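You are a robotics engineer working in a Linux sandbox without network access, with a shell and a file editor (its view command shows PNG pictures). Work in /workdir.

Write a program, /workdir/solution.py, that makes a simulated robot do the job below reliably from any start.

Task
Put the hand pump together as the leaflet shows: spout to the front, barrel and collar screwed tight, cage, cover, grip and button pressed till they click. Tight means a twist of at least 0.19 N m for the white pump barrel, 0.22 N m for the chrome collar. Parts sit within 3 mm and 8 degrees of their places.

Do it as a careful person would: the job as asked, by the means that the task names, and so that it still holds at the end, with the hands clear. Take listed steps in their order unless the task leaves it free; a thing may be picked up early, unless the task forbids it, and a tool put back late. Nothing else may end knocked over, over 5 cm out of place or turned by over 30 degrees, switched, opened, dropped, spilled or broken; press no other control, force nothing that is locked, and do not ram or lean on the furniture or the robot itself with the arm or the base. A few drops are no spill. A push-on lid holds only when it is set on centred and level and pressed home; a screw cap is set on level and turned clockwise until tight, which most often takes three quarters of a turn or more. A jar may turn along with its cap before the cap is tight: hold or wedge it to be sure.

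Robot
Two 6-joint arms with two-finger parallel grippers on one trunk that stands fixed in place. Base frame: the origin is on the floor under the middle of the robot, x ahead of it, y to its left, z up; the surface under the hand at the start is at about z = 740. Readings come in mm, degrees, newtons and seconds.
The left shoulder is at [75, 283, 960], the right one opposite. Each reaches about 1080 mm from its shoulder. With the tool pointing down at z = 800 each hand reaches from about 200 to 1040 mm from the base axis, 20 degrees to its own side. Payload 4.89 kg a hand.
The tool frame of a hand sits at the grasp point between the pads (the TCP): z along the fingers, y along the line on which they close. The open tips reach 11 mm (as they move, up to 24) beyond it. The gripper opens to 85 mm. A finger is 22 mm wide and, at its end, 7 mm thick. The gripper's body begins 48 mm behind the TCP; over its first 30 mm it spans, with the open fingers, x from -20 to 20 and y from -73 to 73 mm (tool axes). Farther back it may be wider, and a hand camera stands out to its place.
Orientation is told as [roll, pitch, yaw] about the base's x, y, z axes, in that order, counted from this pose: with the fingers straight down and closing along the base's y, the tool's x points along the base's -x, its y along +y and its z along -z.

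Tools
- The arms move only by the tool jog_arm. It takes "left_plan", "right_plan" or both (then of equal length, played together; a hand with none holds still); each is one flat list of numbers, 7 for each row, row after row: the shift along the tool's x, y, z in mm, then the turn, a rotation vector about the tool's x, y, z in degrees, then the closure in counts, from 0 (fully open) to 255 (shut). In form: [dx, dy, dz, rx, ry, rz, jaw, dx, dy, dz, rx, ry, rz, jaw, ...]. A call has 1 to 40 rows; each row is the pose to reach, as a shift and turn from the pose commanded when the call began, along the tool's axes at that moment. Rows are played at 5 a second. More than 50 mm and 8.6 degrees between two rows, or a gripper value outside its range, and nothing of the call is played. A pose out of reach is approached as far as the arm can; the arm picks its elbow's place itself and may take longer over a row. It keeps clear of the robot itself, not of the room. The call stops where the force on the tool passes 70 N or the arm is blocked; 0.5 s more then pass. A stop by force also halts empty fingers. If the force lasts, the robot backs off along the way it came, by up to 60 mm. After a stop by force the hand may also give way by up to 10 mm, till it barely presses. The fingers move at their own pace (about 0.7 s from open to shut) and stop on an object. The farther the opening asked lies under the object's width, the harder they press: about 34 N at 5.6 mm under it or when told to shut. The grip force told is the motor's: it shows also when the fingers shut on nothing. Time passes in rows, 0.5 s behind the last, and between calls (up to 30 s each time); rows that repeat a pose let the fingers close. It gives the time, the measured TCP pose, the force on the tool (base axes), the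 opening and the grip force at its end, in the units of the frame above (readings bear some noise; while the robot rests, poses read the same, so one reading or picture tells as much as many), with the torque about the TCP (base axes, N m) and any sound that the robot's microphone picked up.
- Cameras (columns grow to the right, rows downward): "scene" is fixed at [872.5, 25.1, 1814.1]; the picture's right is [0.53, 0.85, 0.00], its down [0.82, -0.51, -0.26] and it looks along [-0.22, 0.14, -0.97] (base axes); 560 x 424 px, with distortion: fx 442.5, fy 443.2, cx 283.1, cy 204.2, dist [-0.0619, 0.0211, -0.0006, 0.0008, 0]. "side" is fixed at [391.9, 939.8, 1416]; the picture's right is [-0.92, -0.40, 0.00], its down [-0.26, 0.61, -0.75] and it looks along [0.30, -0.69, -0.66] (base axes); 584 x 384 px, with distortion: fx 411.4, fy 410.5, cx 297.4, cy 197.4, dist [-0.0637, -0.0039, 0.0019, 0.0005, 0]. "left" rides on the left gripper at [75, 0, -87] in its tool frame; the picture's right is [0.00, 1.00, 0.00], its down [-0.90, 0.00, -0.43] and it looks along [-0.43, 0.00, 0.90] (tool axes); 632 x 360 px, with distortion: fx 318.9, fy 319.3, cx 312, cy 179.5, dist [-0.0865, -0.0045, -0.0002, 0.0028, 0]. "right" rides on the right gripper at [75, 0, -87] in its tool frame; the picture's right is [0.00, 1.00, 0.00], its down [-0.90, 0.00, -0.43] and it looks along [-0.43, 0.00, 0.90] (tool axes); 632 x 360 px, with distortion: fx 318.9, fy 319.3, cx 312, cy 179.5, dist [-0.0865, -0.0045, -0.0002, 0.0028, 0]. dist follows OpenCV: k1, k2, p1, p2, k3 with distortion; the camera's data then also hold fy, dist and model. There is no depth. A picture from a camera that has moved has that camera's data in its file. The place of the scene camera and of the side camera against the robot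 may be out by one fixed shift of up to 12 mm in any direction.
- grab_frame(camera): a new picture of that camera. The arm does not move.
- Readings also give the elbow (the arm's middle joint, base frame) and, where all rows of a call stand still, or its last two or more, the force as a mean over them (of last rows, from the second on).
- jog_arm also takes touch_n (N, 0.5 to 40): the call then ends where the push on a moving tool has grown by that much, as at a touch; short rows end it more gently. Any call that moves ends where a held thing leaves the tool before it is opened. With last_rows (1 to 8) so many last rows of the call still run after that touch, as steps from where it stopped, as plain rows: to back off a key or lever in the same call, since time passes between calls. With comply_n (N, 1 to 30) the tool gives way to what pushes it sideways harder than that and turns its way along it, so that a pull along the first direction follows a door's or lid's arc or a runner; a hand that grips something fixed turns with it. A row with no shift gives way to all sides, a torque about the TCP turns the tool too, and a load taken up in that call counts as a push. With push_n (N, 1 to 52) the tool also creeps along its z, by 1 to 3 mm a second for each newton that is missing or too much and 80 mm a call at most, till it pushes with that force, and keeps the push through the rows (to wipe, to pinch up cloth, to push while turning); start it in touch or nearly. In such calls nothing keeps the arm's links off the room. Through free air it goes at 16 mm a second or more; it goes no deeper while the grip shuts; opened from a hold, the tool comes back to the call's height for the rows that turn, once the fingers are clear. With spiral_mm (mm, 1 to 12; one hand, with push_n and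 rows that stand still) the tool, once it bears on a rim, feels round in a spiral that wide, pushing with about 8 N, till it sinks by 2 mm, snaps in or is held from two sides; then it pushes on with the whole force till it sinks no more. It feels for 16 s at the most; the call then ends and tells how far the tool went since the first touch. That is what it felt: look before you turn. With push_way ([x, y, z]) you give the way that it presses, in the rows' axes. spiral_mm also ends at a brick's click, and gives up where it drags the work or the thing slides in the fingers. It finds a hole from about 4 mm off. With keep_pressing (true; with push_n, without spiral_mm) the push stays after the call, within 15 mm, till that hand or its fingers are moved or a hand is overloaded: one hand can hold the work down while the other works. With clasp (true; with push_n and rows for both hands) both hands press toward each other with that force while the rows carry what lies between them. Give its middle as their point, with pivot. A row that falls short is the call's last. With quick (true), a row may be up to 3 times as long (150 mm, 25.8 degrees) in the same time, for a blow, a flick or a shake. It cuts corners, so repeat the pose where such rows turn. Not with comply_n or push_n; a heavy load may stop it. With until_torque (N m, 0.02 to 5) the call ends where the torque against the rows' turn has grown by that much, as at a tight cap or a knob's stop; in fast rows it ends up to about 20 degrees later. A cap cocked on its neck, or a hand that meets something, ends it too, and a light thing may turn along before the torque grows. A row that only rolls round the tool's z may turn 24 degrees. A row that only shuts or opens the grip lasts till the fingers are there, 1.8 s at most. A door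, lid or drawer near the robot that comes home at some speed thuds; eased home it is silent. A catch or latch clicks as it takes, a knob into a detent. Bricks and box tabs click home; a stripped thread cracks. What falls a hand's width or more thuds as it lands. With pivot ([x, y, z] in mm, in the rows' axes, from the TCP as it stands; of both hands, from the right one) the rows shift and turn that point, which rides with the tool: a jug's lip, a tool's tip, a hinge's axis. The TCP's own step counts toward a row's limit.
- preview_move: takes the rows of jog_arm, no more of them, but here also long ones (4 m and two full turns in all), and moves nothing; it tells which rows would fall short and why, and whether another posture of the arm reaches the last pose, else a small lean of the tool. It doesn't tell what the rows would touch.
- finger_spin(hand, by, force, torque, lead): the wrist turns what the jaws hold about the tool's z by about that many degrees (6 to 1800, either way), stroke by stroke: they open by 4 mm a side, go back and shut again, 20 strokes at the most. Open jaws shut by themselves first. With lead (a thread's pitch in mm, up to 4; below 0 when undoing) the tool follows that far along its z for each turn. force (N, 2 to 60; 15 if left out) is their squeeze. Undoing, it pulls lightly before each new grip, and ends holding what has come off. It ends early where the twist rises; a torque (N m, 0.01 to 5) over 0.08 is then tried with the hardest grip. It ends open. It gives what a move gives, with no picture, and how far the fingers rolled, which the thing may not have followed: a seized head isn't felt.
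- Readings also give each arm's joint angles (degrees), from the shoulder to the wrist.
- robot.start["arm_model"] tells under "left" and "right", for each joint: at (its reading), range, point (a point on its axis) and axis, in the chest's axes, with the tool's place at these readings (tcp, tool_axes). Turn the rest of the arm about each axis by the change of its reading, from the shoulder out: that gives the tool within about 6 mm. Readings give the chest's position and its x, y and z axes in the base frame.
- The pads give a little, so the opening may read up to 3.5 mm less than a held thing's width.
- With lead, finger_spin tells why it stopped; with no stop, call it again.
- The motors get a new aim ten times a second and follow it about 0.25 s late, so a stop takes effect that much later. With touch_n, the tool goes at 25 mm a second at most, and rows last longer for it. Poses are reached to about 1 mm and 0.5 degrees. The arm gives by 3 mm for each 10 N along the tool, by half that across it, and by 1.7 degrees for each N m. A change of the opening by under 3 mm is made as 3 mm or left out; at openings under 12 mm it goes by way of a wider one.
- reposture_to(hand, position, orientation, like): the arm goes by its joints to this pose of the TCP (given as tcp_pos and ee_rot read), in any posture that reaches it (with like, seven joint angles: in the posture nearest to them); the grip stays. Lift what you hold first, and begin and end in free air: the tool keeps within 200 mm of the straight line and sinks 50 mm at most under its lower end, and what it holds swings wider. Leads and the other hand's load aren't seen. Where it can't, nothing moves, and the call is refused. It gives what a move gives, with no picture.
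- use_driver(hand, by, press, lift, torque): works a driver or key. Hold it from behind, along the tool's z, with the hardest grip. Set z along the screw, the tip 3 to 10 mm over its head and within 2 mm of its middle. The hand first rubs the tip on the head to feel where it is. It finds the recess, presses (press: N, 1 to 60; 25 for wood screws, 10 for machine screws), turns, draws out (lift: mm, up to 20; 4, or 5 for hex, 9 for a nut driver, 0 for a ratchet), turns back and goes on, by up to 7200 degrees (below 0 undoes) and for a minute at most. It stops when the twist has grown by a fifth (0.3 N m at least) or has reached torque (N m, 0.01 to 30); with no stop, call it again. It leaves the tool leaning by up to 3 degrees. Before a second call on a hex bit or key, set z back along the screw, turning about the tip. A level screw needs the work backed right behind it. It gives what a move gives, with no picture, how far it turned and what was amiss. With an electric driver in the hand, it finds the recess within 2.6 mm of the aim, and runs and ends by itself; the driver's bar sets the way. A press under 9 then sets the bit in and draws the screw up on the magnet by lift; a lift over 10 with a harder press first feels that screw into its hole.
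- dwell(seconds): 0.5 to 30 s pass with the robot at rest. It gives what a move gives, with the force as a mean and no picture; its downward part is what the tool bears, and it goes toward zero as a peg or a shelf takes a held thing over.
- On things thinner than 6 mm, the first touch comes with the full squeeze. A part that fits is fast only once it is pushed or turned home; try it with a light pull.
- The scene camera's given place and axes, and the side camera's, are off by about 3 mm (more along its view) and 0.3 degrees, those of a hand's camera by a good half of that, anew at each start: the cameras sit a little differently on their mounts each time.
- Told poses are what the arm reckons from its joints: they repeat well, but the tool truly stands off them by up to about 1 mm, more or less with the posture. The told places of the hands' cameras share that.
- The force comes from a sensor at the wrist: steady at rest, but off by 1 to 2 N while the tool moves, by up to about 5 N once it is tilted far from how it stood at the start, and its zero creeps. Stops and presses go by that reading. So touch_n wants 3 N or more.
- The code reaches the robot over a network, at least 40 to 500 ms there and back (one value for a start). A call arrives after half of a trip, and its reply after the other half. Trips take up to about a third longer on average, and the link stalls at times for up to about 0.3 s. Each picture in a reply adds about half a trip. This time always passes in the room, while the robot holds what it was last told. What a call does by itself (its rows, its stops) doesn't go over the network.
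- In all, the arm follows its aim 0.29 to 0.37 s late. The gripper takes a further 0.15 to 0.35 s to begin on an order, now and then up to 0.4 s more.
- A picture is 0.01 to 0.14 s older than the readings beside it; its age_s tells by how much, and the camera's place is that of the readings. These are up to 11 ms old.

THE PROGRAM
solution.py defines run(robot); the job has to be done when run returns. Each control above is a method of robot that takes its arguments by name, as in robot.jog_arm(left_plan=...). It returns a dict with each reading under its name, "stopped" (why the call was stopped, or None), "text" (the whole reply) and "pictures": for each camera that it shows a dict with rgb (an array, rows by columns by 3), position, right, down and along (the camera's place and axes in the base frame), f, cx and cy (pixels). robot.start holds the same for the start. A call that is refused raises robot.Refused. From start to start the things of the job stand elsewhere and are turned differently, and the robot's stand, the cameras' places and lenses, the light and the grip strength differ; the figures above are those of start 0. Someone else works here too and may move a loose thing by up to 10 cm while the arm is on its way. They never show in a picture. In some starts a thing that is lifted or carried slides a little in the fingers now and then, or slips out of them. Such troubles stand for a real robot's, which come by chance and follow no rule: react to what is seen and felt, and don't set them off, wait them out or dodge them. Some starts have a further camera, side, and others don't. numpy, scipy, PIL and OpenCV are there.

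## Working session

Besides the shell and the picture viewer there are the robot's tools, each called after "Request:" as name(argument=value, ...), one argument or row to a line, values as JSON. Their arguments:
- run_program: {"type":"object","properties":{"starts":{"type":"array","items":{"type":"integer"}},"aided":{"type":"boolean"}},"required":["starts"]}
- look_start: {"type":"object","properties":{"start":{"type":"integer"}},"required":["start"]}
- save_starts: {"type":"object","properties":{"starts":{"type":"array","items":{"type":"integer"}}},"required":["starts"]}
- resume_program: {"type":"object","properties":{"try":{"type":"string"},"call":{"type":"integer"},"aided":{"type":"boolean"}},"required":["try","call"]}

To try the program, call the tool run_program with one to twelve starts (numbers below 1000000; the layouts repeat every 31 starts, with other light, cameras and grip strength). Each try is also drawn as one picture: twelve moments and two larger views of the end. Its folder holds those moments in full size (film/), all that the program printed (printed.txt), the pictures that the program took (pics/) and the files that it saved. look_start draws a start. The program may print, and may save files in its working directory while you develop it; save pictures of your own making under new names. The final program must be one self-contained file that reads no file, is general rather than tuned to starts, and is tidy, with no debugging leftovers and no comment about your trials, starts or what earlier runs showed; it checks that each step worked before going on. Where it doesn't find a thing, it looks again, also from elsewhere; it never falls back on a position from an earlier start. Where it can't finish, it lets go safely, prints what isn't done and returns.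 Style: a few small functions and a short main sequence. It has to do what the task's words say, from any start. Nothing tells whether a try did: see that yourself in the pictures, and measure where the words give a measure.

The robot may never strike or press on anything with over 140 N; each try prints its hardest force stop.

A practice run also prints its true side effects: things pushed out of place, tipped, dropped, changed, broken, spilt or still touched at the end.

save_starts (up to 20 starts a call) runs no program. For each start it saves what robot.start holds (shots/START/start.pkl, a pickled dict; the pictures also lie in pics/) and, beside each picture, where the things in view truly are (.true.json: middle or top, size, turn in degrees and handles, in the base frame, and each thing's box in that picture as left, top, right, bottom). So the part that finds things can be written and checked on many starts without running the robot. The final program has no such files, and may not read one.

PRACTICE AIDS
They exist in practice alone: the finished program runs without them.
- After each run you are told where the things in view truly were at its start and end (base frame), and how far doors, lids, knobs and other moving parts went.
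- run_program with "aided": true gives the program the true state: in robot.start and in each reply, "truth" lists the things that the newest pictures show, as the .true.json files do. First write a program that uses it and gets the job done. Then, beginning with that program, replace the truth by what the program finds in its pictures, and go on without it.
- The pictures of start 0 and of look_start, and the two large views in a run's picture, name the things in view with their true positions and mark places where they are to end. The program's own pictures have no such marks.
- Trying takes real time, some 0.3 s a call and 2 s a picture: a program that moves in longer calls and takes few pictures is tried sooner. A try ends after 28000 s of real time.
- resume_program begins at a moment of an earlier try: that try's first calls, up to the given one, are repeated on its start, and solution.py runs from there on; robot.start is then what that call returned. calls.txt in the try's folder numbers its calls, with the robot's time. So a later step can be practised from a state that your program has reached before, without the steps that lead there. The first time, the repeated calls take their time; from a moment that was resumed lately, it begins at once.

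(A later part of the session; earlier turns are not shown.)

```bash
cd /workdir && cat src/e_room.py src/f_arm.py
```

```text
# ---------------------------------------------------------------- the room

class Room:
    """What stands where."""

    def __init__(self):
        self.base = self.board = self.leaflet = self.table = self.tops = None
        self.fixtures, self.parts, self.fitted = [], {}, []

    def furnish(self, views):
        """Finds the table and what stands on it besides the pump's parts."""
        board, others = find_boards(views)
        table, half = find_table(views)
        self.leaflet = find_leaflet(views)
        self.table = np.all(abs(into(table, level(AREA, TABLE))[..., :2]) < half + 2, -1)
        self.fixtures = [(Shape(box((half[0] + 5, half[0] + 200), (-900, 900), (0, 900))), table), (LEAFLET, self.leaflet)]
        for T, (x, y) in others:
            self.table &= (AREA[..., 1] - T[1, 3]) * np.sign(board[1, 3] - T[1, 3]) > y + 3
            self.fixtures.append((Shape(box((-x, x), (-y, y), (0, 8)), box((20 - x, x - 20), (20 - y, y - 20), (8, 55))), T))
        if self.base is None:
            self.base, board = calibrate([BASE, BOARD], [find_base(views, self.table), board], views, (4, 3, 2, 2))
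        self.board = board
        self.fixtures += [(BOARD, board)] + [(shape, board @ pose(at)) for shape, at in NESTS]
        self.tops = 8 * sum(self.distance(level(AREA, TABLE + z), 1, PARTS) < 0 for z in (6, 14))

    def study(self, views):
        """Notes what stands where, from views of the whole table."""
        self.furnish(views)
        views = [self.hide(view) for view in views]
        self.parts = {part: self.parts[part] for part in self.fitted}
        for count in (3, 6):
            self.parts.update(self.search([part for part in PARTS if part not in self.parts], views, self.table, count))

    def hide(self, view):
        """Leaves the leaflet and the pump out of a view's colours."""
        if self.base is not None:
            pump = [(NUT, self.base), (NECK, self.base)] + [(part.shape, self.parts[part]) for part in self.fitted]
            for shape, T in [(LEAFLET, self.leaflet)] + pump:
                view.seen[view.cover(shape, T, 3)] = UNSEEN
        return view

    def distance(self, P, horizon, without=()):
        """How far points are from the nearest thing, up to a horizon."""
        flat = P.reshape(-1, 3)
        nearest, low, high = np.minimum(flat[:, 2] - TABLE, horizon), flat.min(0), flat.max(0)
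        things = self.fixtures + [(BASE, self.base)] * (self.base is not None)
        for shape, T in things + [(part.shape, T) for part, T in self.parts.items() if part not in without]:
            corners = carry(T, shape.corners)
            least, most = corners.min(0) - horizon - 1, corners.max(0) + horizon + 1
            if np.all(least < high) and np.all(most > low):
                near = np.all((flat > least) & (flat < most), 1)
                nearest[near] = np.minimum(nearest[near], shape.distance(into(T, flat[near])))
        return nearest.reshape(P.shape[:-1])

    def search(self, parts, views, region, count):
        """The poses of those of the parts that the views show in a region, off the places of the others."""
        region = region & self.table
        for other, T in self.parts.items():
            if other not in parts:
                region[region] = other.shape.distance(into(T, level(AREA[region], carry(T, other.shape.middle)[2]))) > 2
        rests = {lift: region & grown(self.tops == lift, 12) for lift in (0, 8, 16)}
        return assign(candidates(parts, views, rests, count)) if region.any() else {}

    def top(self, T):
        """The height over the table of the lowest top round a place."""
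        return self.tops[norm(AREA - T[:2, 3]) < 40].min(initial=8)

    def home(self, part):
        """The pose of a part in the finished pump."""
        T = shifted(self.base, part.seat * UP)
        if part in (VALVE, COVER):
            T[:2, 3] = carry(self.parts[SPOUT], [SPOUT_SEAT, 0, 0])[:2]
        return T @ pose([0, 0, 0], about("z", 180.0 * (part is SPOUT)))

    def entry(self, part):
        """The height of the top of the pump over which a part has to go."""
        home = self.home(part)
        under = [other for other in self.fitted if norm(self.parts[other][:2, 3] - home[:2, 3]) < 10]
        return max([self.parts[other][2, 3] + other.shape.height for other in under] + [home[2, 3] + 8])

    def crowded(self, xy):
        """Whether the finished pump would leave the hand no room over some places."""
        spout = self.home(SPOUT)
        return SPOUT.shape.distance(into(spout, level(xy, spout[2, 3] + 10))) < 58

    def spots(self, part, arms):
        """Free level places that the arms reach, for setting a part down, best first."""
        taken = np.any([self.distance(level(AREA, TABLE + self.tops + z), 1, [part]) < 0.9 for z in (2, 12, 24)], 0)
        free = np.maximum(*[depth(self.table & ~taken & (self.tops == lift)) for lift in (0, 8)])
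        worth = np.minimum(free - 0.6 * part.shape.radius, 45) - 1e3 * (free < 0.6 * part.shape.radius + 8)
        worth -= 1e3 * grown(self.crowded(AREA), 10)
        for arm in arms:
            worth -= np.abs(norm(AREA - arm.pan[:2]) - 680) ** 2 / 1200 + 1e3 * (norm(AREA - arm.pan[:2]) > 880)
        worth += np.minimum(self.distance(level(AREA, TABLE + 90), 90, [part]), 90) / 4
        found = peaks(worth, level(AREA, TABLE + self.tops), 8)
        return np.reshape([spot for score, spot in found if score > -500], (-1, 3))


# ---------------------------------------------------------------- the arms

OPEN = 85.0
HAND = np.array([(0, 0, -88, 44), (0, 0, -135, 45), (0, 0, -185, 48), (75, 0, -87, 32), (45, 0, -112, 32)], float)


@functools.cache
def finger_points(width):
    bodies = fingers(width).bodies
    return np.vstack([b.corners for b in bodies]
                     + [line for k, b in enumerate(bodies) for line, _ in b.outline(None, 5 if k < 2 else 18, ())])


class Arm:
    """An arm: aim is the pose it was told, tool the pose it reads, and load the part it holds with its pose in the tool."""

    def __init__(self, robot, side, room):
        self.robot, self.side, self.room, self.camera = robot, side, room, Camera()
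        self.sign = 1 if side == "left" else -1
        self.pan = np.array([60.0, 420.0 * self.sign, robot.start["chest position"][2]])
        self.rest = pose([520, 540 * self.sign, 1060], DOWN)
        self.opening, self.load, self.clicked, self.other = OPEN, None, False, None
        self.read(robot.start)
        self.aim = self.tool

    def read(self, reply):
        rotation = Rotation.from_euler("xyz", reply[self.side + "_ee_rot"], degrees=True).as_matrix()
        self.tool = pose(reply[self.side + "_tcp_pos"], rotation @ DOWN)
        self.width, self.force = reply[self.side + "_grip_width"], np.array(reply[self.side + "_contact_force"])
        self.stopped, self.text = reply["stopped"] or "", reply["text"]
        self.clicked |= any(word in self.text.partition("heard:")[2].partition("\n")[0] for word in ("snap", "click"))

    def wrist(self, position, axis):
        """The direction from which the last joint counts, and the places of the wrist's three joints."""
        last = position - 242 * axis
        x, y = np.moveaxis((last - self.pan)[..., :2], -1, 0)
        heading = np.arctan2(y, x) + self.sign * np.arcsin(np.minimum(134 / np.hypot(x, y), 1))
        side = np.stack([-np.sin(heading), np.cos(heading), 0 * heading], -1)
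        zero = unit(np.cross(side, axis))
        return zero, np.stack([last, last + 99.7 * zero, last + 99.7 * zero + 134 * self.sign * side], -2)

    def spin(self, T):
        """The angle of the last joint."""
        zero = self.wrist(T[..., :3, 3], T[..., :3, 2])[0]
        return np.degrees(np.arctan2(-np.sum(zero * T[..., :3, 1], -1), np.sum(zero * T[..., :3, 0], -1)))

    def reach(self, T):
        """How much reach is left at a pose; below 0 if the arm can't get there."""
        left = 812 - norm(self.wrist(T[..., :3, 3], T[..., :3, 2])[1][..., 2, :] - self.pan)
        return np.where((abs(self.spin(T)) < 169) & (tilt(T) > 123), left, -1)

    def clearance(self, T, width, without=(), horizon=8):
        """How far the hand, the wrist and the load stay from the room at a stack of poses."""
        points = finger_points(round(width))
        if self.load:
            part, held = self.load
            points, without = np.vstack([points, carry(held, part.shape.skin[0][:120])]), [part]
        balls = np.concatenate([carry(T, HAND[:, :3]), self.wrist(T[..., :3, 3], T[..., :3, 2])[1]], -2)
        body = self.room.distance(balls, 62 + horizon, without) - np.r_[HAND[:, 3], 55, 55, 62]
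        return np.minimum(self.room.distance(carry(T, points), horizon, without).min(-1), body.min(-1))

    def leg(self, a, b, fineness=1):
        """Poses a row apart from a to b, with the last joint turning the way that its range allows."""
        def between(t):
            position, axis = (np.outer(1 - t, a[:3, k]) + np.outer(t, b[:3, k]) for k in (3, 2))
            axis, spin = unit(axis), np.radians(np.interp(t, (0, 1), (self.spin(a), self.spin(b))))[:, None]
            zero = self.wrist(position, axis)[0]
            x = np.cos(spin) * zero + np.sin(spin) * np.cross(axis, zero)
            return pose(position, np.stack([x, np.cross(axis, x), axis], -1))

        rough = Rotation.from_matrix(between(np.linspace(0, 1, 13))[:, :3, :3])
        turned = 12 * np.degrees((rough[1:] * rough[:-1].inv()).magnitude().max())
        rows = int(max(norm(b[:3, 3] - a[:3, 3]) / 46, turned / 7.8)) + 1
        return between(np.linspace(0, 1, rows * fineness + 1)[1:])

    def raised(self, T, height, pull):
        """A pose lifted to a height and drawn in toward the shoulder, as far as asked or as its reach needs."""
        inward = unit((self.pan - T[:3, 3]) * [1, 1, 0])
        options = shifted(T, UP * max(height - T[2, 3], 0) + np.outer(np.arange(pull, 300, 10), inward))
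        return options[np.argmax(self.reach(options) > 3)]

    def route(self, goal, width):
        """The shortest way to a pose that keeps off the room: up, across and down."""
        hang = carry(self.load[1], self.load[0].shape.corners)[:, 2].max() if self.load else 0
        heights = TABLE + 115 + max(hang, 24) + np.arange(0, 220, 25)
        near = norm(goal[:2, 3] - self.aim[:2, 3]) < 45
        best, least = None, np.inf
        for back, height, pull in itertools.product((0, 70), [0] * bool(near) + list(heights), (0, 90)):
            if back and best:
                break
            out, over = backed(self.aim, back), backed(goal, back)
            keys = [self.aim, out, self.raised(out, height, pull), self.raised(over, height, pull), over, goal]
            legs = [(a, b) for a, b in itertools.pairwise(keys) if not np.allclose(a, b)] or [(goal, goal)]
            path = np.concatenate([self.leg(a, b, 3) for a, b in legs])
            if len(path) < least and self.reach(path[3:]).min(initial=0) >= 0:
                gaps = self.clearance(path, width, horizon=16)
                cost = len(path) + np.sum(np.maximum(15 - gaps, 0) ** 2) / 6
                if cost < least and gaps.min() > min(gaps[0], 1.5) - 0.5:
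                    best, least = legs, cost
        if best is None:
            raise Trouble(f"there is no free way for the {self.side} arm")
        return np.concatenate([rows for a, b in best for rows in (self.leg(a, b), b[None])] + [goal[None]])

    def play(self, path, **options):
        """Runs through poses until they end or the robot stops."""
        while len(path):
            steps = np.linalg.inv(self.aim) @ path[:40]
            turns = Rotation.from_matrix(steps[:, :3, :3]).as_rotvec(degrees=True)
            count = max(1, np.argmin(np.append((norm(turns) < 170) & (norm(np.diff(turns, axis=0, prepend=0)) < 8.5), False)))
            rows = np.c_[steps[:count, :3, 3], turns[:count], np.full(count, np.clip((85.3 - self.opening) / 0.335, 0, 255))]
            self.read(self.robot.jog_arm(**{self.side + "_plan": rows.ravel().tolist()}, **options))
            self.follow(path[count - 1])
            if self.load and ("left the tool" in self.stopped or self.width < self.opening + 1.2):
                part, held = self.load
                self.room.parts[part], self.load = pose(level((self.tool @ held)[:2, 3], TABLE)), None
                raise Trouble(f"the {part.name} slipped out of the fingers")
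            path = path[:0] if self.stopped else path[count:]

    def follow(self, goal):
        """Keeps track of the pose that the arm was told, which its readings only scatter round."""
        if "row's line" in self.stopped:
            way = unit(goal[:3, 3] - self.aim[:3, 3])
            goal = pose(self.aim[:3, 3] + way * (way @ (self.tool[:3, 3] - self.aim[:3, 3])), goal[:3, :3])
        off = departure(self.tool, goal)
        adrift = norm(off[:3]) > 2 or norm(off[3:]) > 2 or "now the measured" in self.stopped
        self.aim = self.tool if adrift else nudge(goal, off * (0 if self.stopped else 0.25), goal[:3, 3])

    def travel(self, goal, opening=None):
        """Goes to a pose through free air, once the other arm is out of the way."""
        if goal is not self.rest and norm(self.other.aim[:3, 3] - self.other.rest[:3, 3]) > 10:
            self.other.travel(self.other.rest)
        path = self.route(goal, self.width if opening is None else opening)
        self.opening = self.opening if opening is None else opening
        self.play(path)
        if self.stopped or norm(self.tool[:3, 3] - goal[:3, 3]) > 5:
            raise Trouble(f"the {self.side} arm did not get where it should: {self.stopped}")

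    def slide(self, goal, touch=None, step=9.0):
        """Goes straight to a pose; with a touch force it feels its way, and slowly at the end."""
        way = departure(goal, self.aim)
        length = max(norm(way[:3]), 0.1)
        marks = np.r_[0:8:2.5, 10:length:step] if touch else np.r_[0, 0:length:min(30, 7 * length / (norm(way[3:]) + 0.1))]
        path = np.array([nudge(self.aim, way * (1 - mark / length), self.aim[:3, 3]) for mark in marks[marks < length][::-1]])
        self.play(path, **({"touch_n": touch} if touch else {}))

    def grip(self, opening):
        self.opening = opening
        self.play(self.aim[None])

    def look(self):
        picture = self.robot.grab_frame(camera=self.side)["pictures"][self.side]
        return self.room.hide(View(picture, self.camera, self.tool, self.width))
```

```bash
cd /workdir && cat src/g_plan.py src/h_job.py src/z_main.py
```

```text
# ---------------------------------------------------------------- planning

HOVER, LIFT = 50.0, 35.0


def vantage(arm, point, part, views=(), back=70):
    """A tool pose from which the camera sees a point well, and otherwise than the views so far; None if there is none."""
    options = grid(range(0, 360, 15), (0, 12, 24, 36, 46), (back, back + 30, back + 70))
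    R = turn(np.outer(options[:, 1], np.cross(unit((point - arm.pan) * [1, 1, 0]), UP))) @ about("z", options[:, 0]) @ DOWN
    T = pose(point - options[:, 2:] * R[:, :, 2], R)
    eyes = carry(T, CAMERA[None, :3, 3])[:, 0]
    cost = abs(arm.spin(T) - arm.spin(arm.aim)) / 120 + abs(arm.spin(T)) / 300 + options[:, 1] / 30 + options[:, 2] / 50
    cost += np.maximum(angle(eyes - point, UP) - 35, 0) / 10
    for view in views:
        cost += np.maximum(32 - angle(eyes - point, view.frame[:3, 3] - point), 0) / 6
    sights = point + np.linspace(0.15, 0.8, 14)[:, None, None] * (eyes - point)
    cost += np.maximum(12 - arm.room.distance(sights, 12, [part]).min(0), 0) / 4
    cost[(arm.reach(T) < 8) | (arm.clearance(T, OPEN, horizon=20) < 18)] = np.inf
    return T[cost.argmin()] if cost.min() < np.inf else None


def grasp_poses(part, lean, height, aside, deep):
    """Tool poses in a part's frame that take its axis at a height, so far beside the pads' middle and behind their tips."""
    R = about("y", lean) @ DOWN
    return pose(np.outer(height, UP) - aside[:, None] * R[:, :, 0] + (deep - tip_reach(part.width))[:, None] * R[:, :, 2], R)


def wall_grasps():
    """The soft gasket is pinched by its wall with a corner of the pads, since their whole width could wedge in it."""
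    lean = np.array([-20.0, 20, -30, 30])
    side, none = np.sign(lean), np.zeros(4)
    G = shifted(grasp_poses(GASKET, lean, none + GASKET.tips, -11 * side, none), np.c_[4 * side, none + GASKET_WALL, none])
    return G, 1 - abs(lean) / 200


def fitting_grasps(part):
    """The grasps along its axis with which a part goes onto the pump, and their merits."""
    if part is GASKET:
        return wall_grasps()
    higher, aside = grid((0, 1.2, 2.5, 4, 7), (0, -3.5, 3.5, -7, 7)).T
    higher, aside = (values[part.tips + higher < part.hold[1] - 2] for values in (higher, aside))
    return grasp_poses(part, 0 * aside, part.tips + higher, aside, 0 * aside), 1 - 0.1 * higher - 0.05 * abs(aside)


@functools.cache
def moving_grasps(part):
    """Grasps from all sides that hold a part well enough to move it, and their merits."""
    if part is GASKET:
        return wall_grasps()
    low, high = part.hold
    heights = np.linspace(low, high, 2 + int((high - low) / 14) + 1)[1:-1]
    options = grid(np.arange(-180, 180, 7.5), heights, (-8, -4, 0, 4, 8), (0.5, 1.5, 2.5, 3.5, 4.5, 6, 8, 10, 13, 17))
    G = grasp_poses(part, *options.T)
    line = carry(np.linalg.inv(G), np.outer(np.linspace(low, high, 25)[1::2], UP))
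    inside = np.minimum(11 - abs(line[..., 0]), tip_reach(part.width) - line[..., 2])
    merit = np.minimum(np.clip(inside / 3.5, 0, 1).mean(1) * (high - low) / min(high - low, 14), 1)
    merit -= abs(options[:, 1] - part.shape.middle[2]) / 200 + abs(options[:, 2]) / 150
    G, merit = G[merit > 0.15], merit[merit > 0.15]
    free = part.shape.distance(carry(G, finger_points(round(part.width + 4))[::2])).min(1) > 0.5
    return G[free], merit[free]


def ease(arm, part, T, opening):
    """How easily the hand gets to a stack of poses and away again: 0 at best."""
    around = np.stack([T, backed(T, 3), backed(T, 20), backed(T, HOVER), shifted(T, LIFT * UP)])
    reach = arm.reach(around).min(0)
    score = np.full(len(T), -np.inf)
    if np.any(reach > 6):
        T, around, reach, within = T[reach > 6], around[:, reach > 6], reach[reach > 6], reach > 6
        gaps = arm.clearance(around, opening, [part], 4)
        score[within] = np.where(gaps.min(0) < 0.1, -np.inf, -0.2 * np.maximum(3 - gaps[1:].min(0), 0))
        score[within] -= (180 - tilt(T)) / 120 + abs(arm.spin(T)) / 900 + np.maximum(25 - reach, 0) / 100
    return score


def opening_for(part):
    return part.width + 11


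def plan(arm, part, grasps, places, worth):
    """The best way to take a part from where it lies to one of the places.

    Gives the grasp for taking it, the same grasp as it counts at the place (a round part may turn), and the place.
    """
    G, merit = grasps
    tips = grid((-11, 11), (-part.width / 2 - 7, part.width / 2 + 7), [tip_reach(part.width)])
    floor = places[0, 2, 3] - foot_drop(part.shape, places[0, :3, :3])
    if part is not SPOUT:
        usable = (tilt(places[0] @ G) > 124) & (carry(places[0] @ G, tips)[..., 2].min(1) > floor + 0.2)
        G, merit = G[usable], merit[usable]
    T, rolls = arm.room.parts[part], pose([0, 0, 0], about("z", np.arange(0, 360, 15.0)))
    turned = (rolls[:, None] @ G).reshape(-1, 4, 4)
    there, tools = turned if part is SPOUT else np.tile(G, (len(rolls), 1, 1)), T @ turned
    merit = np.tile(merit, len(rolls))
    rough = merit - (360 - tilt(tools) - tilt(places[0] @ there)) / 120 + np.random.default_rng(0).uniform(0, 0.25, len(merit))
    rough[(arm.reach(tools) < 8) | (tilt(places[0] @ there) < 124)] = -np.inf
    rough[carry(tools, tips)[..., 2].min(1) < TABLE + arm.room.top(T)] = -np.inf
    order = np.argsort(-rough)[:np.sum(rough > -np.inf)]
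    best = (-np.inf, None)
    for batch in np.split(order[:2400], range(300, min(len(order), 2400), 300)):
        if len(batch) and best[1] is None:
            score = merit[batch] + ease(arm, part, tools[batch], opening_for(part))
            score[part.shape.distance(carry(turned[batch], finger_points(round(opening_for(part))))).min(1) < 2.5] = -np.inf
            for k in np.argsort(-score)[:24]:
                if score[k] > best[0]:
                    total = score[k] + worth + ease(arm, part, places @ there[batch[k]], opening_for(part))
                    if total.max() > best[0]:
                        best = (total.max(), (turned[batch[k]], there[batch[k]], places[total.argmax()]))
    return best


def resting_places(part, spots, upright, shoulder):
    """Stacks of poses for a part at the spots, upright or lying with its top toward a shoulder, and their worth."""
    yaws = np.arange(0, 360, 30.0) if upright else np.arange(-100, 101, 25.0)
    toward = np.degrees(np.arctan2(*(shoulder - spots)[:, 1::-1].T))
    worth = -np.add.outer(0.03 * np.arange(len(spots)), abs(yaws) / 300 * (not upright)).ravel()
    lying = {BARREL: 99.0, PLUNGER: 94.7}.get(part, 90.0)
    for R in [np.eye(3)] if upright else [about("y", lying), about("z", 180.0) @ about("y", -lying)]:
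        turns = about("z", np.add.outer(toward, yaws)) @ R
        middle = spots[:, None] + UP * (foot_drop(part.shape, R) + R[2] @ part.shape.middle)
        yield pose(middle - turns @ part.shape.middle, turns).reshape(-1, 4, 4), worth


def plan_move(arms, part):
    """How to bring a part upright into the left arm's reach, or else a step nearer to that: arm, grasps and place."""
    for upright in (True, False):
        for arm in arms:
            if norm(arm.room.parts[part][:2, 3] - arm.pan[:2]) < 1120:
                spots = arm.room.spots(part, {arms[0], arm})
                options = [plan(arm, part, moving_grasps(part), *places)
                           for places in resting_places(part, spots, upright, arms[0].pan) if len(spots)]
                yield from [(score - 2 * (not upright), arm, way) for score, way in options if way]


# ---------------------------------------------------------------- looking round

SURVEY = {"right": [(690, -100, 1080, 25.5), (690, -260, 1080, 25.5), (760, -260, 1060, 0), (760, -100, 1060, 0)],
          "left": [(690, y, 1080, 25.5) for y in (560, 400, 240, 80)] + [(725, 80, 1127, 0), (725, 240, 1127, 0)]}


def survey(arms, aside=0):
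    """Looks over the whole table with both hand cameras and notes what stands where."""
    views = []
    for arm in arms[::-1]:
        own = []
        for x, y, z, pitch in SURVEY[arm.side]:
            R = about("y", pitch) @ DOWN
            arm.travel(arm.raised(pose([x, y + aside, z] - R @ CAMERA[:3, 3], R), 0, 0), OPEN)
            own.append(arm.look())
        arm.camera.balance(own)
        views += own
    arms[0].room.study(views)
    return views


def sight_in(arm, shape, T, point):
    """Looks at a point of a thing from all round, which fixes both the thing's pose and the camera's place on the hand."""
    views = []
    for yaw, height in ((0, 75), (-70, 55), (-145, 85), (0, 125), (70, 85), (145, 55)):
        tools = pose(carry(T, point) + np.outer(height + np.arange(0, 80, 10), UP), about("z", yaw) @ DOWN)
        usable = (arm.reach(tools) > 0) & (arm.clearance(tools, OPEN, horizon=15) > 12)
        if usable.any():
            arm.travel(tools[usable.argmax()], OPEN)
            views.append(arm.look())
    if len(views) > 2:
        T, = calibrate([shape], [centre_camera(shape, T, views)], views, (4, 3, 2, 2, 2))
    if len(views) < 3 or edge_support(shape, T, views) < 0.3:
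        raise Trouble(f"the {arm.side} camera can't be sighted in")
    return T


def get_bearings(arms):
    """Finds everything, and fixes the cameras' places and the pump's axis."""
    (left, right), room = arms, arms[0].room
    views = survey(arms)
    room.base = sight_in(left, BASE, room.base, 45 * UP)
    sight_in(right, BOARD, room.board, BOARD.corners.min(0) + 20 * UP)
    room.study(views)


def look_at(arms, part, back):
    """Two views of the place where a part was last seen."""
    point = carry(arms[0].room.parts[part], part.shape.middle)
    for arm in sorted(arms, key=lambda arm: norm(point[:2] - arm.pan[:2]) - 150 * arm.sign):
        views = []
        while len(views) < 2 and (T := vantage(arm, point, part, views, back)) is not None:
            arm.travel(T, OPEN)
            views.append(arm.look())
        if views:
            return point, views
    raise Trouble(f"no camera gets near the {part.name}")


def locate(arms, part):
    """Finds a loose part afresh: near where it was, then farther round, then on the whole table."""
    room = arms[0].room
    for attempt in range(3):
        if part not in room.parts:
            survey(arms, (0, 60, -50)[attempt])
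        for back, radius in ((70, 22), (150, 140), (70, 22)):
            if part in room.parts:
                point, views = look_at(arms, part, back)
                rivals = [other for other in PARTS if other.colour == part.colour and other not in room.fitted]
                found = room.search(rivals, views, norm(AREA - point[:2]) < radius + 0.2 * part.shape.radius, 2 + radius // 50)
                if part in found:
                    room.parts[part] = settle(part, found[part], views)
                    if back == 70:
                        return views
                elif back > 70:
                    break
        room.parts.pop(part, None)
    raise Trouble(f"the {part.name} is nowhere to be seen")


# ---------------------------------------------------------------- handling

def pick(arm, part, grasp, there, views):
    """Takes a part and lifts it; views are those that showed where it lies."""
    room, T = arm.room, arm.room.parts[part]
    arm.travel(backed(T @ grasp, HOVER), opening_for(part))
    if views:
        view = arm.look()
        T = room.parts[part] = settle(part, T, [view] + [other for other in views if other.camera is view.camera])
        if likeness(part, T, [view]) < -0.1:
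            raise Trouble(f"the {part.name} is no longer where it was")
    goal = T @ grasp
    arm.slide(backed(goal, 25))
    arm.slide(shifted(goal, -2 * part.thin * UP), touch=4)
    if norm(arm.tool[:3, 3] - goal[:3, 3]) > 3.5:
        raise Trouble(f"the fingers met something on their way to the {part.name}")
    arm.grip(max(part.width - 8, 0))
    if abs(arm.width - part.width + 2.5 * (part is SEAL)) > 2.5 + (part is SEAL):
        raise Trouble(f"the fingers did not get the {part.name}")
    off = departure(np.linalg.inv(arm.tool) @ T, np.linalg.inv(grasp)) * [part is not GASKET, 0, 1, 0, 1, 1]
    arm.load = part, nudge(np.linalg.inv(there), off, np.linalg.inv(there)[:3, 3])
    arm.slide(shifted(arm.aim, LIFT * UP))


def check_hold(arm):
    """Looks whether the part has slid in the fingers, and notes how it lies in them now. The gasket swings in its pinch."""
    (part, held), view = arm.load, arm.look()
    T = arm.tool @ held
    if part is GASKET:
        slides, spread, axes = np.outer((0, -3, 3, -6, 6), T[:3, 0]), (3, 1, 0.3, 2, 2, 0.1), T[:3, :3]
    else:
        slides, spread, axes = np.outer((0, 3, 6, 9), -UP), (1, 0.3, 1.5, 0.5, 3, 1), arm.tool[:3, :3]
    fits = [fit(part.shape, shifted(T, slid), [view], spread, (5, 4, 3, 2), axes) for slid in slides]
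    scores = [edge_support(part.shape, U, [view]) - 0.02 * k for k, U in enumerate(fits)]
    U = fits[np.argmax(scores)]
    if max(scores) > 0.4 and norm(carry(U, part.shape.corners) - carry(T, part.shape.corners)).max() > 2 * (part is not GASKET):
        arm.load = part, np.linalg.inv(arm.tool) @ U


def tool_for(arm, place):
    return place @ np.linalg.inv(arm.load[1])


def release(arm):
    part, held = arm.load
    arm.room.parts[part], arm.load = arm.tool @ held, None
    arm.grip(opening_for(part) - 3)
    arm.slide(backed(arm.aim, HOVER - 10))


def set_down(arm, place):
    arm.travel(tool_for(arm, shifted(place, LIFT * UP)))
    check_hold(arm)
    arm.slide(tool_for(arm, shifted(place, 14 * UP)))
    arm.slide(tool_for(arm, shifted(place, -4 * UP)), touch=4)
    release(arm)


def landing(room, part):
    """The pose at which a part is let go. The gasket, held by its wall, is hooked over the barrel's top."""
    if part is not GASKET:
        return room.home(part)
    T = shifted(room.home(part), (room.entry(part) + 1 - room.home(part)[2, 3]) * UP)
    return nudge(T, np.r_[0, 0, 0, 6 * T[:3, 0]], carry(T, [0, GASKET_WALL, 0]))


def fetch(arms, part):
    """Gets a part into the left hand, upright; if it lies amiss or too far off, it is moved first."""
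    left, room = arms[0], arms[0].room
    for _ in range(6):
        views = [] if part in room.parts and room.parts[part][2, 3] > TABLE + 45 and tilt(room.parts[part]) < 3 else locate(arms, part)
        if tilt(room.parts[part]) < 1:
            way = plan(left, part, fitting_grasps(part), landing(room, part)[None], 0)[1]
            if way:
                return pick(left, part, *way[:2], views)
        move(arms, part, views)
    raise Trouble(f"the {part.name} can't be brought upright")


def make_room(arms):
    """Moves the parts aside that the growing pump would hem in."""
    room = arms[0].room
    for part in PARTS[PARTS.index(GASKET):]:
        if part in room.parts and room.crowded(carry(room.parts[part], part.shape.middle)[:2]):
            move(arms, part, locate(arms, part))


def move(arms, part, views):
    """Puts a part on a free spot: upright in the left arm's reach, or a step nearer to that."""
    best = (-np.inf, None, None)
    for option in plan_move(arms, part):
        best = max(best, option, key=lambda o: o[0])
        if best[0] > 0:
            break
    if best[1] is None:
        raise Trouble(f"there is no way to take the {part.name}")
    _, arm, (grasp, there, place) = best
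    pick(arm, part, grasp, there, views)
    set_down(arm, place)


# ---------------------------------------------------------------- fitting

def seat(arm, part):
    """Lowers the held part onto the pump as far as it goes, and lets go of it."""
    room = arm.room
    place = landing(room, part)
    over = room.entry(part) - place[2, 3] + 5 * (part is GASKET)
    arm.travel(tool_for(arm, shifted(place, (over + 22) * UP)))
    check_hold(arm)
    arm.slide(tool_for(arm, shifted(place, (over + 5) * UP)))
    arm.clicked = False

    def proud():
        return (arm.tool @ arm.load[1])[2, 3] - room.home(part)[2, 3] - part.proud

    for attempt in range(3):
        arm.slide(shifted(arm.aim, (tool_for(arm, place)[2, 3] - arm.aim[2, 3] - 4) * UP), touch=5, step=3.5)
        if proud() < 0:
            return
        arm.play(np.array([arm.aim] * 2), push_n=10, spiral_mm=3 + attempt)
    raise Trouble(f"the {part.name} does not go on")


def tighten(arm, part):
    """Screws the held part down until the twist is reached."""
    arm.room.parts[part], arm.load = arm.room.home(part), None
    for _ in range(3):
        arm.read(arm.robot.finger_spin(hand=arm.side, by=1500, force=30, torque=part.twist, lead=2))
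        arm.aim, arm.opening = arm.tool, arm.width
        if "rose to the torque" in arm.stopped:
            return arm.slide(backed(arm.aim, HOVER - 10))
    raise Trouble(f"the {part.name} does not get tight")


def push_home(arm, part):
    """Pushes on a part with the finger tips, until it clicks if it should; tells how high it then stands over its place."""
    home = arm.room.home(part)
    top = {GRIP: 15, SPOUT: 28}.get(part, part.shape.height)
    down = pose(home[:3, 3] + (top + tip_reach(part.straddle)) * UP, arm.room.base[:3, :3] @ DOWN)
    start = max(arm.room.entry(part) - home[2, 3] + 3, 10) if part.straddle else 10
    arm.travel(shifted(down, (start + 12) * UP), part.straddle)
    arm.slide(shifted(down, start * UP))
    arm.slide(shifted(down, -4 * UP), touch=7, step=3.5)
    for force in (22, 36, 50) if part.clicks else ():
        if not arm.clicked:
            arm.play(np.array([arm.aim] * 8), push_n=force)
            arm.slide(shifted(down, 6 * UP))
            arm.slide(shifted(down, -4 * UP), touch=7)
    height = arm.tool[2, 3] - down[2, 3]
    arm.slide(shifted(down, (start + 12) * UP))
    return height


def install(arms, part):
    """Fits one part and checks that it is home."""
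    left, room = arms[0], arms[0].room
    fetch(arms, part)
    seat(left, part)
    if part.twist:
        tighten(left, part)
    else:
        release(left)
    room.parts[part] = room.home(part)
    height = push_home(left, part)
    if abs(height) > 2:
        room.parts[part] = shifted(room.home(part), height * UP)
        raise Trouble(f"the {part.name} stands {height:.1f} mm off its seat")
    room.fitted.append(part)


def recover(arm):
    """Gets a hand away from where it is, and sets down what it holds."""
    if arm.load:
        part, held = arm.load
        arm.slide(shifted(arm.aim, HOVER * UP))
        spots = arm.room.spots(part, [arm])
        places, worth = next(resting_places(part, spots, True, arm.pan))
        load, arm.load = arm.load, None
        worth = worth + ease(arm, part, places @ np.linalg.inv(held), opening_for(part))
        arm.load = load
        set_down(arm, places[worth.argmax()])
    elif arm.clearance(arm.aim[None], arm.width, horizon=16)[0] < 15:
        arm.grip(min(max(arm.opening, arm.width) + 8, OPEN))
        arm.slide(backed(arm.aim, HOVER - 10))


def persist(arms, step, *what):
    """Tries a step again after trouble, a few times."""
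    for _ in range(5):
        try:
            return step(*what)
        except Trouble as trouble:
            last = trouble
            print(trouble)
            for arm in arms:
                recover(arm)
    raise last


def run(robot):
    room = Room()
    left, right = arms = [Arm(robot, side, room) for side in ("left", "right")]
    left.other, right.other = right, left
    try:
        persist(arms, get_bearings, arms)
        persist(arms, make_room, arms)
        for part in PARTS:
            persist(arms, install, arms, part)
        print("The pump is put together.")
    except (Trouble, robot.Refused) as trouble:
        print(f"Stopped: {trouble}. Not done:", ", ".join(part.name for part in PARTS if part not in room.fitted))
    for arm in arms:
        arm.travel(arm.rest)
```

```bash
cd /workdir && cat dev/debug.py dev/lib.py dev/build.py dev/t_look.py dev/mocklib.py dev/mock.py dev/show.py dev/crops.py
```

```text
import pickle, time, traceback, base64, zlib
np.set_printoptions(precision=1, suppress=True, linewidth=200)
_NAMES = {'blue valve ball':'ball','black gasket':'gasket','chrome spout':'spout','green outlet valve':'valve','orange plunger':'plunger','grey guide bush':'bush','red rod seal':'seal','yellow ball cage':'cage','white pump barrel':'barrel','chrome valve cover':'cover','chrome collar':'collar','black ribbed grip':'grip','grey grip button':'button'}
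_S = dict(n=0, t=0.0, truth={}, views=[], snaps={}, last='')
_log = open('log.txt', 'w')
def _say(*a):
    print(f"[{_S['n']} {_S['t']:.0f}s]", *a, file=_log, flush=True)
class _Spy:
    def __init__(s, robot):
        s.robot, s.start, s.Refused = robot, robot.start, robot.Refused
        s.note(robot.start)
    def note(s, r):
        _S['t'] = r.get('t', _S['t'])
        for t in r.get('truth') or []:
            _S['truth'][_NAMES.get(t['name'], t['name'])] = t
    def __getattr__(s, name):
        def call(**kw):
            _S['n'] += 1; _S['last'] = name
            try: r = getattr(s.robot, name)(**kw)
            except s.Refused as e:
                _say('REFUSED', name, e, kw); raise
            s.note(r)
            if name == 'grab_frame':
                _S['pic'] = dict(r['pictures'][kw['camera']]); _S['pic']['rgb'] = cv2.imencode('.png', _S['pic']['rgb'])[1]
            else:
                side = kw.get('hand') or ('left' if 'left_plan' in kw else 'right')
                opts = {k: v for k, v in kw.items() if 'plan' not in k and k != 'hand'}
                extra = [l for l in r['text'].split('\n') if any(w in l for w in ('heard', 'reach', 'spiral', 'sank', 'felt', 'rolled'))]
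                _say('     .', name[:3], side[0], len(kw.get(side + '_plan', [])) // 7, opts or '', np.array(r[side + '_tcp_pos']), np.array(r[side + '_ee_rot']), 'F', np.array(r[side + '_contact_force']), 'w', r[side + '_grip_width'], r[side + '_grasp_force'], (r['stopped'] or '')[:110], *extra)
            return r
        return call
def _err(part, T):
    t = _S['truth'].get(part.name)
    c = carry(T, part.shape.middle)
    return f"{part.name} at {c} tilt {tilt(T):.1f}" + (f" err {c - t['centre']} true tilt {t['tilt']}" if t else '')
def _state(arms):
    room = arms[0].room
    return dict(base=room.base, leaflet=room.leaflet, table=room.table, tops=room.tops,
                fixtures=[([b.corners if isinstance(b, Hull) else (b.inner, b.outer, b.low, b.high) for b in sh.bodies], U) for sh, U in room.fixtures],
                parts={p.name: U for p, U in room.parts.items()}, fitted=[p.name for p in room.fitted],
                arms=[dict(mount=a.camera.mount, tint=a.camera.tint, aim=a.aim, opening=a.opening, load=a.load and (a.load[0].name, a.load[1])) for a in arms])
def _restore(arms, d):
    room = arms[0].room; P = {p.name: p for p in PARTS}
    room.base, room.leaflet, room.table, room.tops = d['base'], d['leaflet'], d['table'], d['tops']
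    room.fixtures = [(Shape(*[Tube(*b) if isinstance(b, tuple) else Hull(b) for b in bs]), U) for bs, U in d['fixtures']]
    room.parts = {P[k]: U for k, U in d['parts'].items()}; room.fitted = [P[k] for k in d['fitted']]
    for a, e in zip(arms, d['arms']):
        a.camera.mount, a.camera.tint, a.aim, a.opening = e['mount'], e['tint'], e['aim'], e['opening']
        a.load = e['load'] and (P[e['load'][0]], e['load'][1])
def _wrap(name, before=None, after=None):
    if name not in globals(): return
    f = globals()[name]
    def g(*a, **k):
        if before: before(*a, **k)
        try: r = f(*a, **k)
        except Trouble as e:
            if not hasattr(e, 'told'):
                e.told = True; _say('!! TROUBLE', e, [x.name for x in traceback.extract_tb(e.__traceback__) if x.name != 'g'])
            raise
        if after: after(r, *a, **k)
        return r
    globals()[name] = g
def _look(self, _f=Arm.look):
    v = _f(self)
    _S['views'].append(dict(n=_S['n'], pic=_S['pic'], side=self.side, tool=self.tool, width=self.width, mount=self.camera.mount, tint=self.camera.tint, truth=dict(_S['truth']),
                            parts={p.name: U for p, U in self.room.parts.items()}, load=self.load and (self.load[0].name, self.load[1]), by=[x.name for x in traceback.extract_stack() if x.name != 'g'][-2]))
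    return v
Arm.look = _look
def _snap(arms, part):
    _S['snaps'][_S['n']] = _state(arms); _say('==== INSTALL', part.name, 'last', _S['last']); _dump()
def _dump():
    pickle.dump(dict(views=_S['views'], snaps=_S['snaps']), open('rec.pkl', 'wb'))
_wrap('install', _snap)
_wrap('survey', None, lambda r, arms, *a: _say('survey found', len(arms[0].room.parts)))
_wrap('get_bearings', None, lambda r, arms, *a: (_say('bearings', *['\n      ' + _err(p, T) for p, T in arms[0].room.parts.items()]), _S['snaps'].update({_S['n']: _state(arms)})))
_wrap('sight_in', None, lambda r, arm, *a: _say('axis', arm.side, r[:3, 3].round(2).tolist(), 'yaw %.2f' % departure(r, np.eye(4))[5], 'mount', departure(arm.camera.mount, CAMERA).round(2).tolist()))
_wrap('locate', None, lambda r, arms, part, *a: _say('located', _err(part, arms[0].room.parts[part])))
_wrap('settle', None, lambda T, part, T0, views: _say('  settle', _err(part, T), 'like %.2f' % likeness(part, T, views)))
_wrap('pick', lambda arm, part, grasp, *a: _say('pick', arm.side, part.name, 'lean %.0f tool tilt %.0f' % (180 - tilt(grasp), 180 - tilt(arm.room.parts[part] @ grasp)), grasp[:3, 3]))
_wrap('check_hold', lambda arm, *a: _S.update(held=arm.load[1]), lambda r, arm, *a: _say('  hold', _err(arm.load[0], arm.tool @ arm.load[1]), 'changed', departure(arm.load[1], _S['held'])))
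_wrap('set_down', lambda arm, place: _say('set_down', arm.side, place[:3, 3], 'tilt %.0f' % tilt(place)))
_wrap('seat', lambda arm, part: _say('seat', part.name), lambda r, arm, part: _say('seated', part.name, arm.load and departure(arm.tool @ arm.load[1], arm.room.home(part))[:3]))
_wrap('tighten', lambda arm, part: _say('tighten', part.name))
_wrap('push_home', None, lambda r, arm, part: _say('PUSHED', part.name, r, 'clicked', arm.clicked))
_wrap('recover', lambda arm: _say('recover', arm.side))
RESUME = None
ONLY = None
_run = run
def run(robot):
    robot = _Spy(robot)
    try:
        if RESUME:
            n, d = pickle.loads(zlib.decompress(base64.b64decode(RESUME))); _S['n'] = n
            globals()['get_bearings'] = lambda arms: _restore(arms, d)
            if d['fitted']: globals()['make_room'] = lambda arms: None
            globals()['install'] = (lambda f: lambda arms, part: None if part in arms[0].room.fitted else f(arms, part))(install)
        if ONLY:
            def stop(arms, part, f=install):
                if PARTS.index(part) > [p.name for p in PARTS].index(ONLY): raise SystemExit
                f(arms, part)
            globals()['install'] = stop
        _run(robot)
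    except SystemExit:
        pass
    except BaseException:
        _say(traceback.format_exc()); raise
    finally:
        _say('END cpu', round(time.process_time())); _dump()
import sys,glob,pickle,time; sys.path[:0]=['/workdir/dev']
exec(''.join(open(f).read() for f in sorted(glob.glob('/workdir/src/[a-y]_*.py'))))
from PIL import Image
from viz import sheet
from data import survey as load_survey
np.set_printoptions(precision=2,suppress=True,linewidth=170)
def crop(view,rgb,target,half,px,items,hiding=()):
    uv=view.project(np.array([target],float))[0]; h=half/view.scale(np.array(target,float)); k=px/(2*h)
    M=np.array([[k,0,px/2-k*uv[0]],[0,k,px/2-k*uv[1]]]); im=cv2.warpAffine(rgb,M,(px,px),flags=cv2.INTER_CUBIC)
    for shape,T,col in items:
        P,_=shape.outline(into(T,view.frame[:3,3]),half/22)
        for u,v in view.project(carry(T,P))@M[:,:2].T+M[:,2]:
            if abs(u)<3000 and abs(v)<3000: cv2.circle(im,(int(u*16),int(v*16)),14,col,-1,cv2.LINE_AA,4)
    return im
def told_tool(c): return pose(c['position'],np.c_[c['right'],c['down'],c['along']])@np.linalg.inv(CAMERA)
def survey_views(s):
    V,T,st=load_survey(s); cams={'left':Camera(),'right':Camera()}
    views=[]
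    for c in V:
        v=View(c,cams[c['side']],pose(c['p'],c['R']),c['w']); v.rgb=c['rgb']; v.side=c['side']; views.append(v)
    for side in cams: cams[side].balance([v for v in views if v.side==side])
    return views,T
def yaw_of(T): return np.degrees(np.arctan2(T[1,0],T[0,0]))
def room_views(s):
    views,T=survey_views(s); r=pickle.load(open(f'/workdir/dev/rooms/room{s}.pkl','rb'))
    for v in views: v.camera.mount=r['mounts'][v.side]; v.seen[v.cover(LEAFLET,r['leaf'],4)]=UNSEEN; v.seen[v.cover(BASE,r['base'],2)]=UNSEEN
    allowed=np.all(abs(into(r['table'],level(AREA,TABLE))[...,:2])<r['half']+2,-1)
    for o,h in r['others']: allowed&=AREA[...,1]<o[1,3]-h[1]-3
    ground=lambda xy: TABLE+8*(BOARD.distance(into(r['board'],level(xy,TABLE+4)))<0)
    return views,T,allowed,ground,r
PART={p.name:p for p in PARTS}
def recorded(run):
    """views (dict by call number) and room of a logged run"""
    d=pickle.load(open(f'/workdir/runs/{run}/rec.pkl','rb')); room=Room(); cams={'left':Camera(),'right':Camera()}; views={}
    if d['snaps']:
        s=d['snaps'][min(d['snaps'])]
        room.base,room.leaflet,room.table,room.tops=s['base'],s['leaflet'],s['table'],s['tops']
        room.fixtures=[(Shape(*[Tube(*b) if isinstance(b,tuple) else Hull(b) for b in bs]),U) for bs,U in s['fixtures']]
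        room.parts={PART[k]:U for k,U in s['parts'].items()}
        for c,e in zip(cams.values(),s['arms']): c.mount,c.tint=e['mount'],e['tint']
    class Lazy(dict):
        def __missing__(self,n):
            e=info[n]; pic=dict(e['pic']); pic['rgb']=cv2.imdecode(pic['rgb'],1)
            v=View(pic,cams[e['side']],e['tool'],e['width']); v.rgb=pic['rgb']; v.info=e
            at(n); self[n]=room.hide(v); return v
    info={e['n']:e for e in d['views']}
    def at(n):
        room.parts={PART[k]:U for k,U in info[n]['parts'].items()}
        ks=[k for k in d['snaps'] if k<n]; room.fitted=[PART[k] for k in d['snaps'][max(ks)]['fitted']] if ks else []
    return Lazy(),info,room,at
import sys,glob,pickle,base64,zlib
s=''.join(open(f).read() for f in sorted(glob.glob('/workdir/src/*.py')))
for extra in sys.argv[1:]:
    if '@' in extra:   # try@call : resume state
        t,n=extra.split('@'); d=pickle.load(open(f'/workdir/runs/{t}/rec.pkl','rb'))['snaps'][int(n)]
        s+='\nRESUME=%r\n'%base64.b64encode(zlib.compress(pickle.dumps((int(n),d)))).decode()
    else: s+='\n\n'+(open(f'/workdir/dev/{extra}.py').read() if '=' not in extra else extra+'\n')
open('/workdir/solution.py','w').write(s); compile(s,'solution.py','exec'); print(len(s.split('\n')),'lines')

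def make_room(arms):
    for part in PARTS:
        if part in arms[0].room.parts:
            _say('LOOK', part.name); look_at(arms, part, 70)
            for v in _S['views'][-2:]: v['target'] = part.name
    raise SystemExit
import sys,glob,pickle,time,traceback; sys.path[:0]=['/workdir/dev']
exec(''.join(open(f).read() for f in sorted(glob.glob('/workdir/src/[a-y]_*.py'))))
np.set_printoptions(precision=1,suppress=True,linewidth=170)
class Mock:
    class Refused(Exception): pass
    def __init__(s,start):
        s.start=start; s.t=0; s.T={}; s.w={'left':85.3,'right':85.3}; s.hold={'left':0,'right':0}
        for k in s.w: s.T[k]=pose(start[k+'_tcp_pos'],Rotation.from_euler('xyz',start[k+'_ee_rot'],degrees=True).as_matrix()@DOWN)
    def reply(s,stopped=None):
        r=dict(stopped=stopped,text='',t=s.t)
        for k in s.w:
            r[k+'_tcp_pos']=s.T[k][:3,3]; r[k+'_ee_rot']=Rotation.from_matrix(s.T[k][:3,:3]@DOWN).as_euler('xyz',degrees=True); r[k+'_grip_width']=max(s.w[k],s.hold[k]); r[k+'_contact_force']=[0,0,0]
        return r
    def jog_arm(s,left_plan=None,right_plan=None,**kw):
        k='left' if left_plan else 'right'; rows=np.reshape(left_plan or right_plan,(-1,7)); d=np.diff(np.vstack([np.zeros(7),rows]),axis=0)
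        assert len(rows)<=40 and norm(d[:,:3]).max()<=50 and norm(d[:,3:6]).max()<=8.6,(rows,)
        P=s.T[k]@pose(rows[:,:3],turn(rows[:,3:6])); a=s.arms[k]
        if a.reach(P).min()<-3 or abs(a.spin(P)).max()>174: print('   UNREACH',k,a.reach(P).min(),abs(a.spin(P)).max())
        s.T[k]=P[-1]; s.w[k]=85.3-.335*rows[-1,6]; s.t+=.2*len(rows)+.8
        if s.w[k]>s.hold[k]: s.hold[k]=0
        return s.reply()
    def finger_spin(s,hand,**kw):
        s.t+=80; s.w[hand]=s.hold[hand]+8; s.hold[hand]=0; return s.reply('rose to the torque')
def load(s):
    d=pickle.load(open(f'/workdir/dev/rooms/full{s}.pkl','rb')); room=Room()
    room.base,room.leaflet,room.table,room.tops=d['base'],d['leaflet'],d['table'],d['tops']
    room.fixtures=[(Shape(*[Tube(*b) if isinstance(b,tuple) else Hull(b) for b in bs]),U) for bs,U in d['fixtures']]
    for p in PARTS:
        t=d['truth'][p.name]; U=d['parts'][p.name]; tl=t['tilt']*(p is not BALL)
        az=np.degrees(np.arctan2(U[1,2],U[0,2]))
        R=about('z',np.degrees(np.arctan2(U[1,0],U[0,0]))) if tl<3 else about('z',az)@about('y',float(tl))
        room.parts[p]=rested(room,p,pose(np.array(t['centre'])-R@p.shape.middle,R))
    return room
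def rested(room,p,T):
    low=T[2,3]-foot_drop(p.shape,T[:3,:3]); gap=(low-TABLE+4)%8-4
    if abs(gap)<1.6 or low<TABLE: T=shifted(T,-gap*UP)
    return T
def locate(arms,part):
    room=arms[0].room; look_at(arms,part,70); return []
Arm.look=lambda s:None
def vantage(arm,point,part,views=(),back=70,_v=vantage):
    class V: pass
    vs=[]
    if views: v=V(); v.frame=arm.tool@CAMERA; vs=[v]
    return _v(arm,point,part,vs,back)
check_hold=lambda arm:None
_pick=pick; LOGS=[]
def pick(arm,part,grasp,there,views):
    T=arm.room.parts[part]; arm.travel(backed(T@grasp,HOVER),opening_for(part)); arm.robot.hold[arm.side]=0
    g=arm.grip
    def grip(o): arm.robot.hold[arm.side]=part.width-4*(part is SEAL); g(o)
    arm.grip=grip
    try: _pick(arm,part,grasp,there,[])
    finally: del arm.grip
    LOGS.append(f"{arm.side[0]}{180-tilt(T@grasp):.0f}/{180-tilt(grasp):.0f}")
_sd=set_down
def set_down(arm,place):
    part=arm.load[0]; _sd(arm,place); arm.room.parts[part]=place
def push_home(arm,part,_p=push_home):
    arm.clicked=True; _p(arm,part); return 0
def setup(s):
    room=load(s); robot=Mock(pickle.load(open(f'/workdir/shots/{s}/start.pkl','rb')))
    left,right=arms=[Arm(robot,k,room) for k in ('left','right')]; left.other,right.other=right,left; robot.arms=dict(left=left,right=right)
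    return room,robot,arms
exec(open('/workdir/dev/mocklib.py').read())
for s in (range(int(sys.argv[1]),31,2) if len(sys.argv)==2 else map(int,sys.argv[2:])):
    t0=time.time(); room,robot,arms=setup(s)
    out=[]; LOGS.clear(); make_room(arms); out+=["EARLY:"+",".join(LOGS)]*bool(LOGS)
    for p in PARTS:
        LOGS.clear(); T0=room.parts[p]
        try: install(arms,p)
        except Trouble as e:
            LOGS.append(f'!!{e} in {[f.name for f in traceback.extract_tb(e.__traceback__)][2:-2]} {T0[:3,3]} t{tilt(T0):.0f}'); room.parts[p]=room.home(p); room.fitted.append(p)
            for a in arms: a.load=None; a.aim=a.tool=robot.T[a.side]=a.rest.copy(); robot.hold[a.side]=0
        if len(LOGS)>1 or '!!' in LOGS[0]: out.append(p.name+':'+','.join(x for x in LOGS if x!="l0/0"))
    print(s,f'{robot.t:.0f}s cpu{time.time()-t0:.0f}',*out,flush=True)
import sys; sys.path[:0]=['/workdir/dev']
import pickle,cv2,numpy as np
from PIL import Image
run=sys.argv[1]; d=pickle.load(open(f'/workdir/runs/{run}/rec.pkl','rb')); info={e['n']:e for e in d['views']}
ims=[]
for n in map(int,sys.argv[2:]):
    im=cv2.imdecode(info[n]['pic']['rgb'],1).copy(); cv2.putText(im,f"{n} {info[n]['by']}",(5,15),0,0.5,(255,255,0),1); ims.append(im)
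if len(ims)%2 and len(ims)>1: ims.append(0*ims[0])
Image.fromarray(np.vstack([np.hstack(ims[i:i+2]) for i in range(0,len(ims),2)])).save('/tmp/s.png')
import sys; sys.path[:0]=['/workdir/dev']
from lib import *
# crops.py part half run:n,n,n run:n...   (part centre from truth if there, else from belief)
part,half=PART[sys.argv[1]],float(sys.argv[2]); ims=[]
for arg in sys.argv[3:]:
    run,ns=arg.split(':'); V,info,room,at=recorded(run)
    for n in map(int,ns.split(',')):
        v=V[n]; e=info[n]; T=e['tool']@e['load'][1] if e['load'] else e['parts'].get(part.name)
        c=np.array(e['truth'][part.name]['centre'])-[0,.8,0] if part.name in e['truth'] else carry(T,part.shape.middle)
        im=crop(v,v.rgb,c,half,250,[(part.shape,T,(255,0,255))]*(T is not None and bool(int(__import__('os').environ.get('O',0)))))
        cv2.putText(im,f"{run[:3]}.{run[9:]} {n}",(3,12),0,0.45,(255,255,0),1); ims.append(im)
k=min(5,len(ims)); ims+=[0*ims[0]]*(-len(ims)%k)
Image.fromarray(np.vstack([np.hstack(ims[i:i+k]) for i in range(0,len(ims),k)])).save('/tmp/s.png')
```

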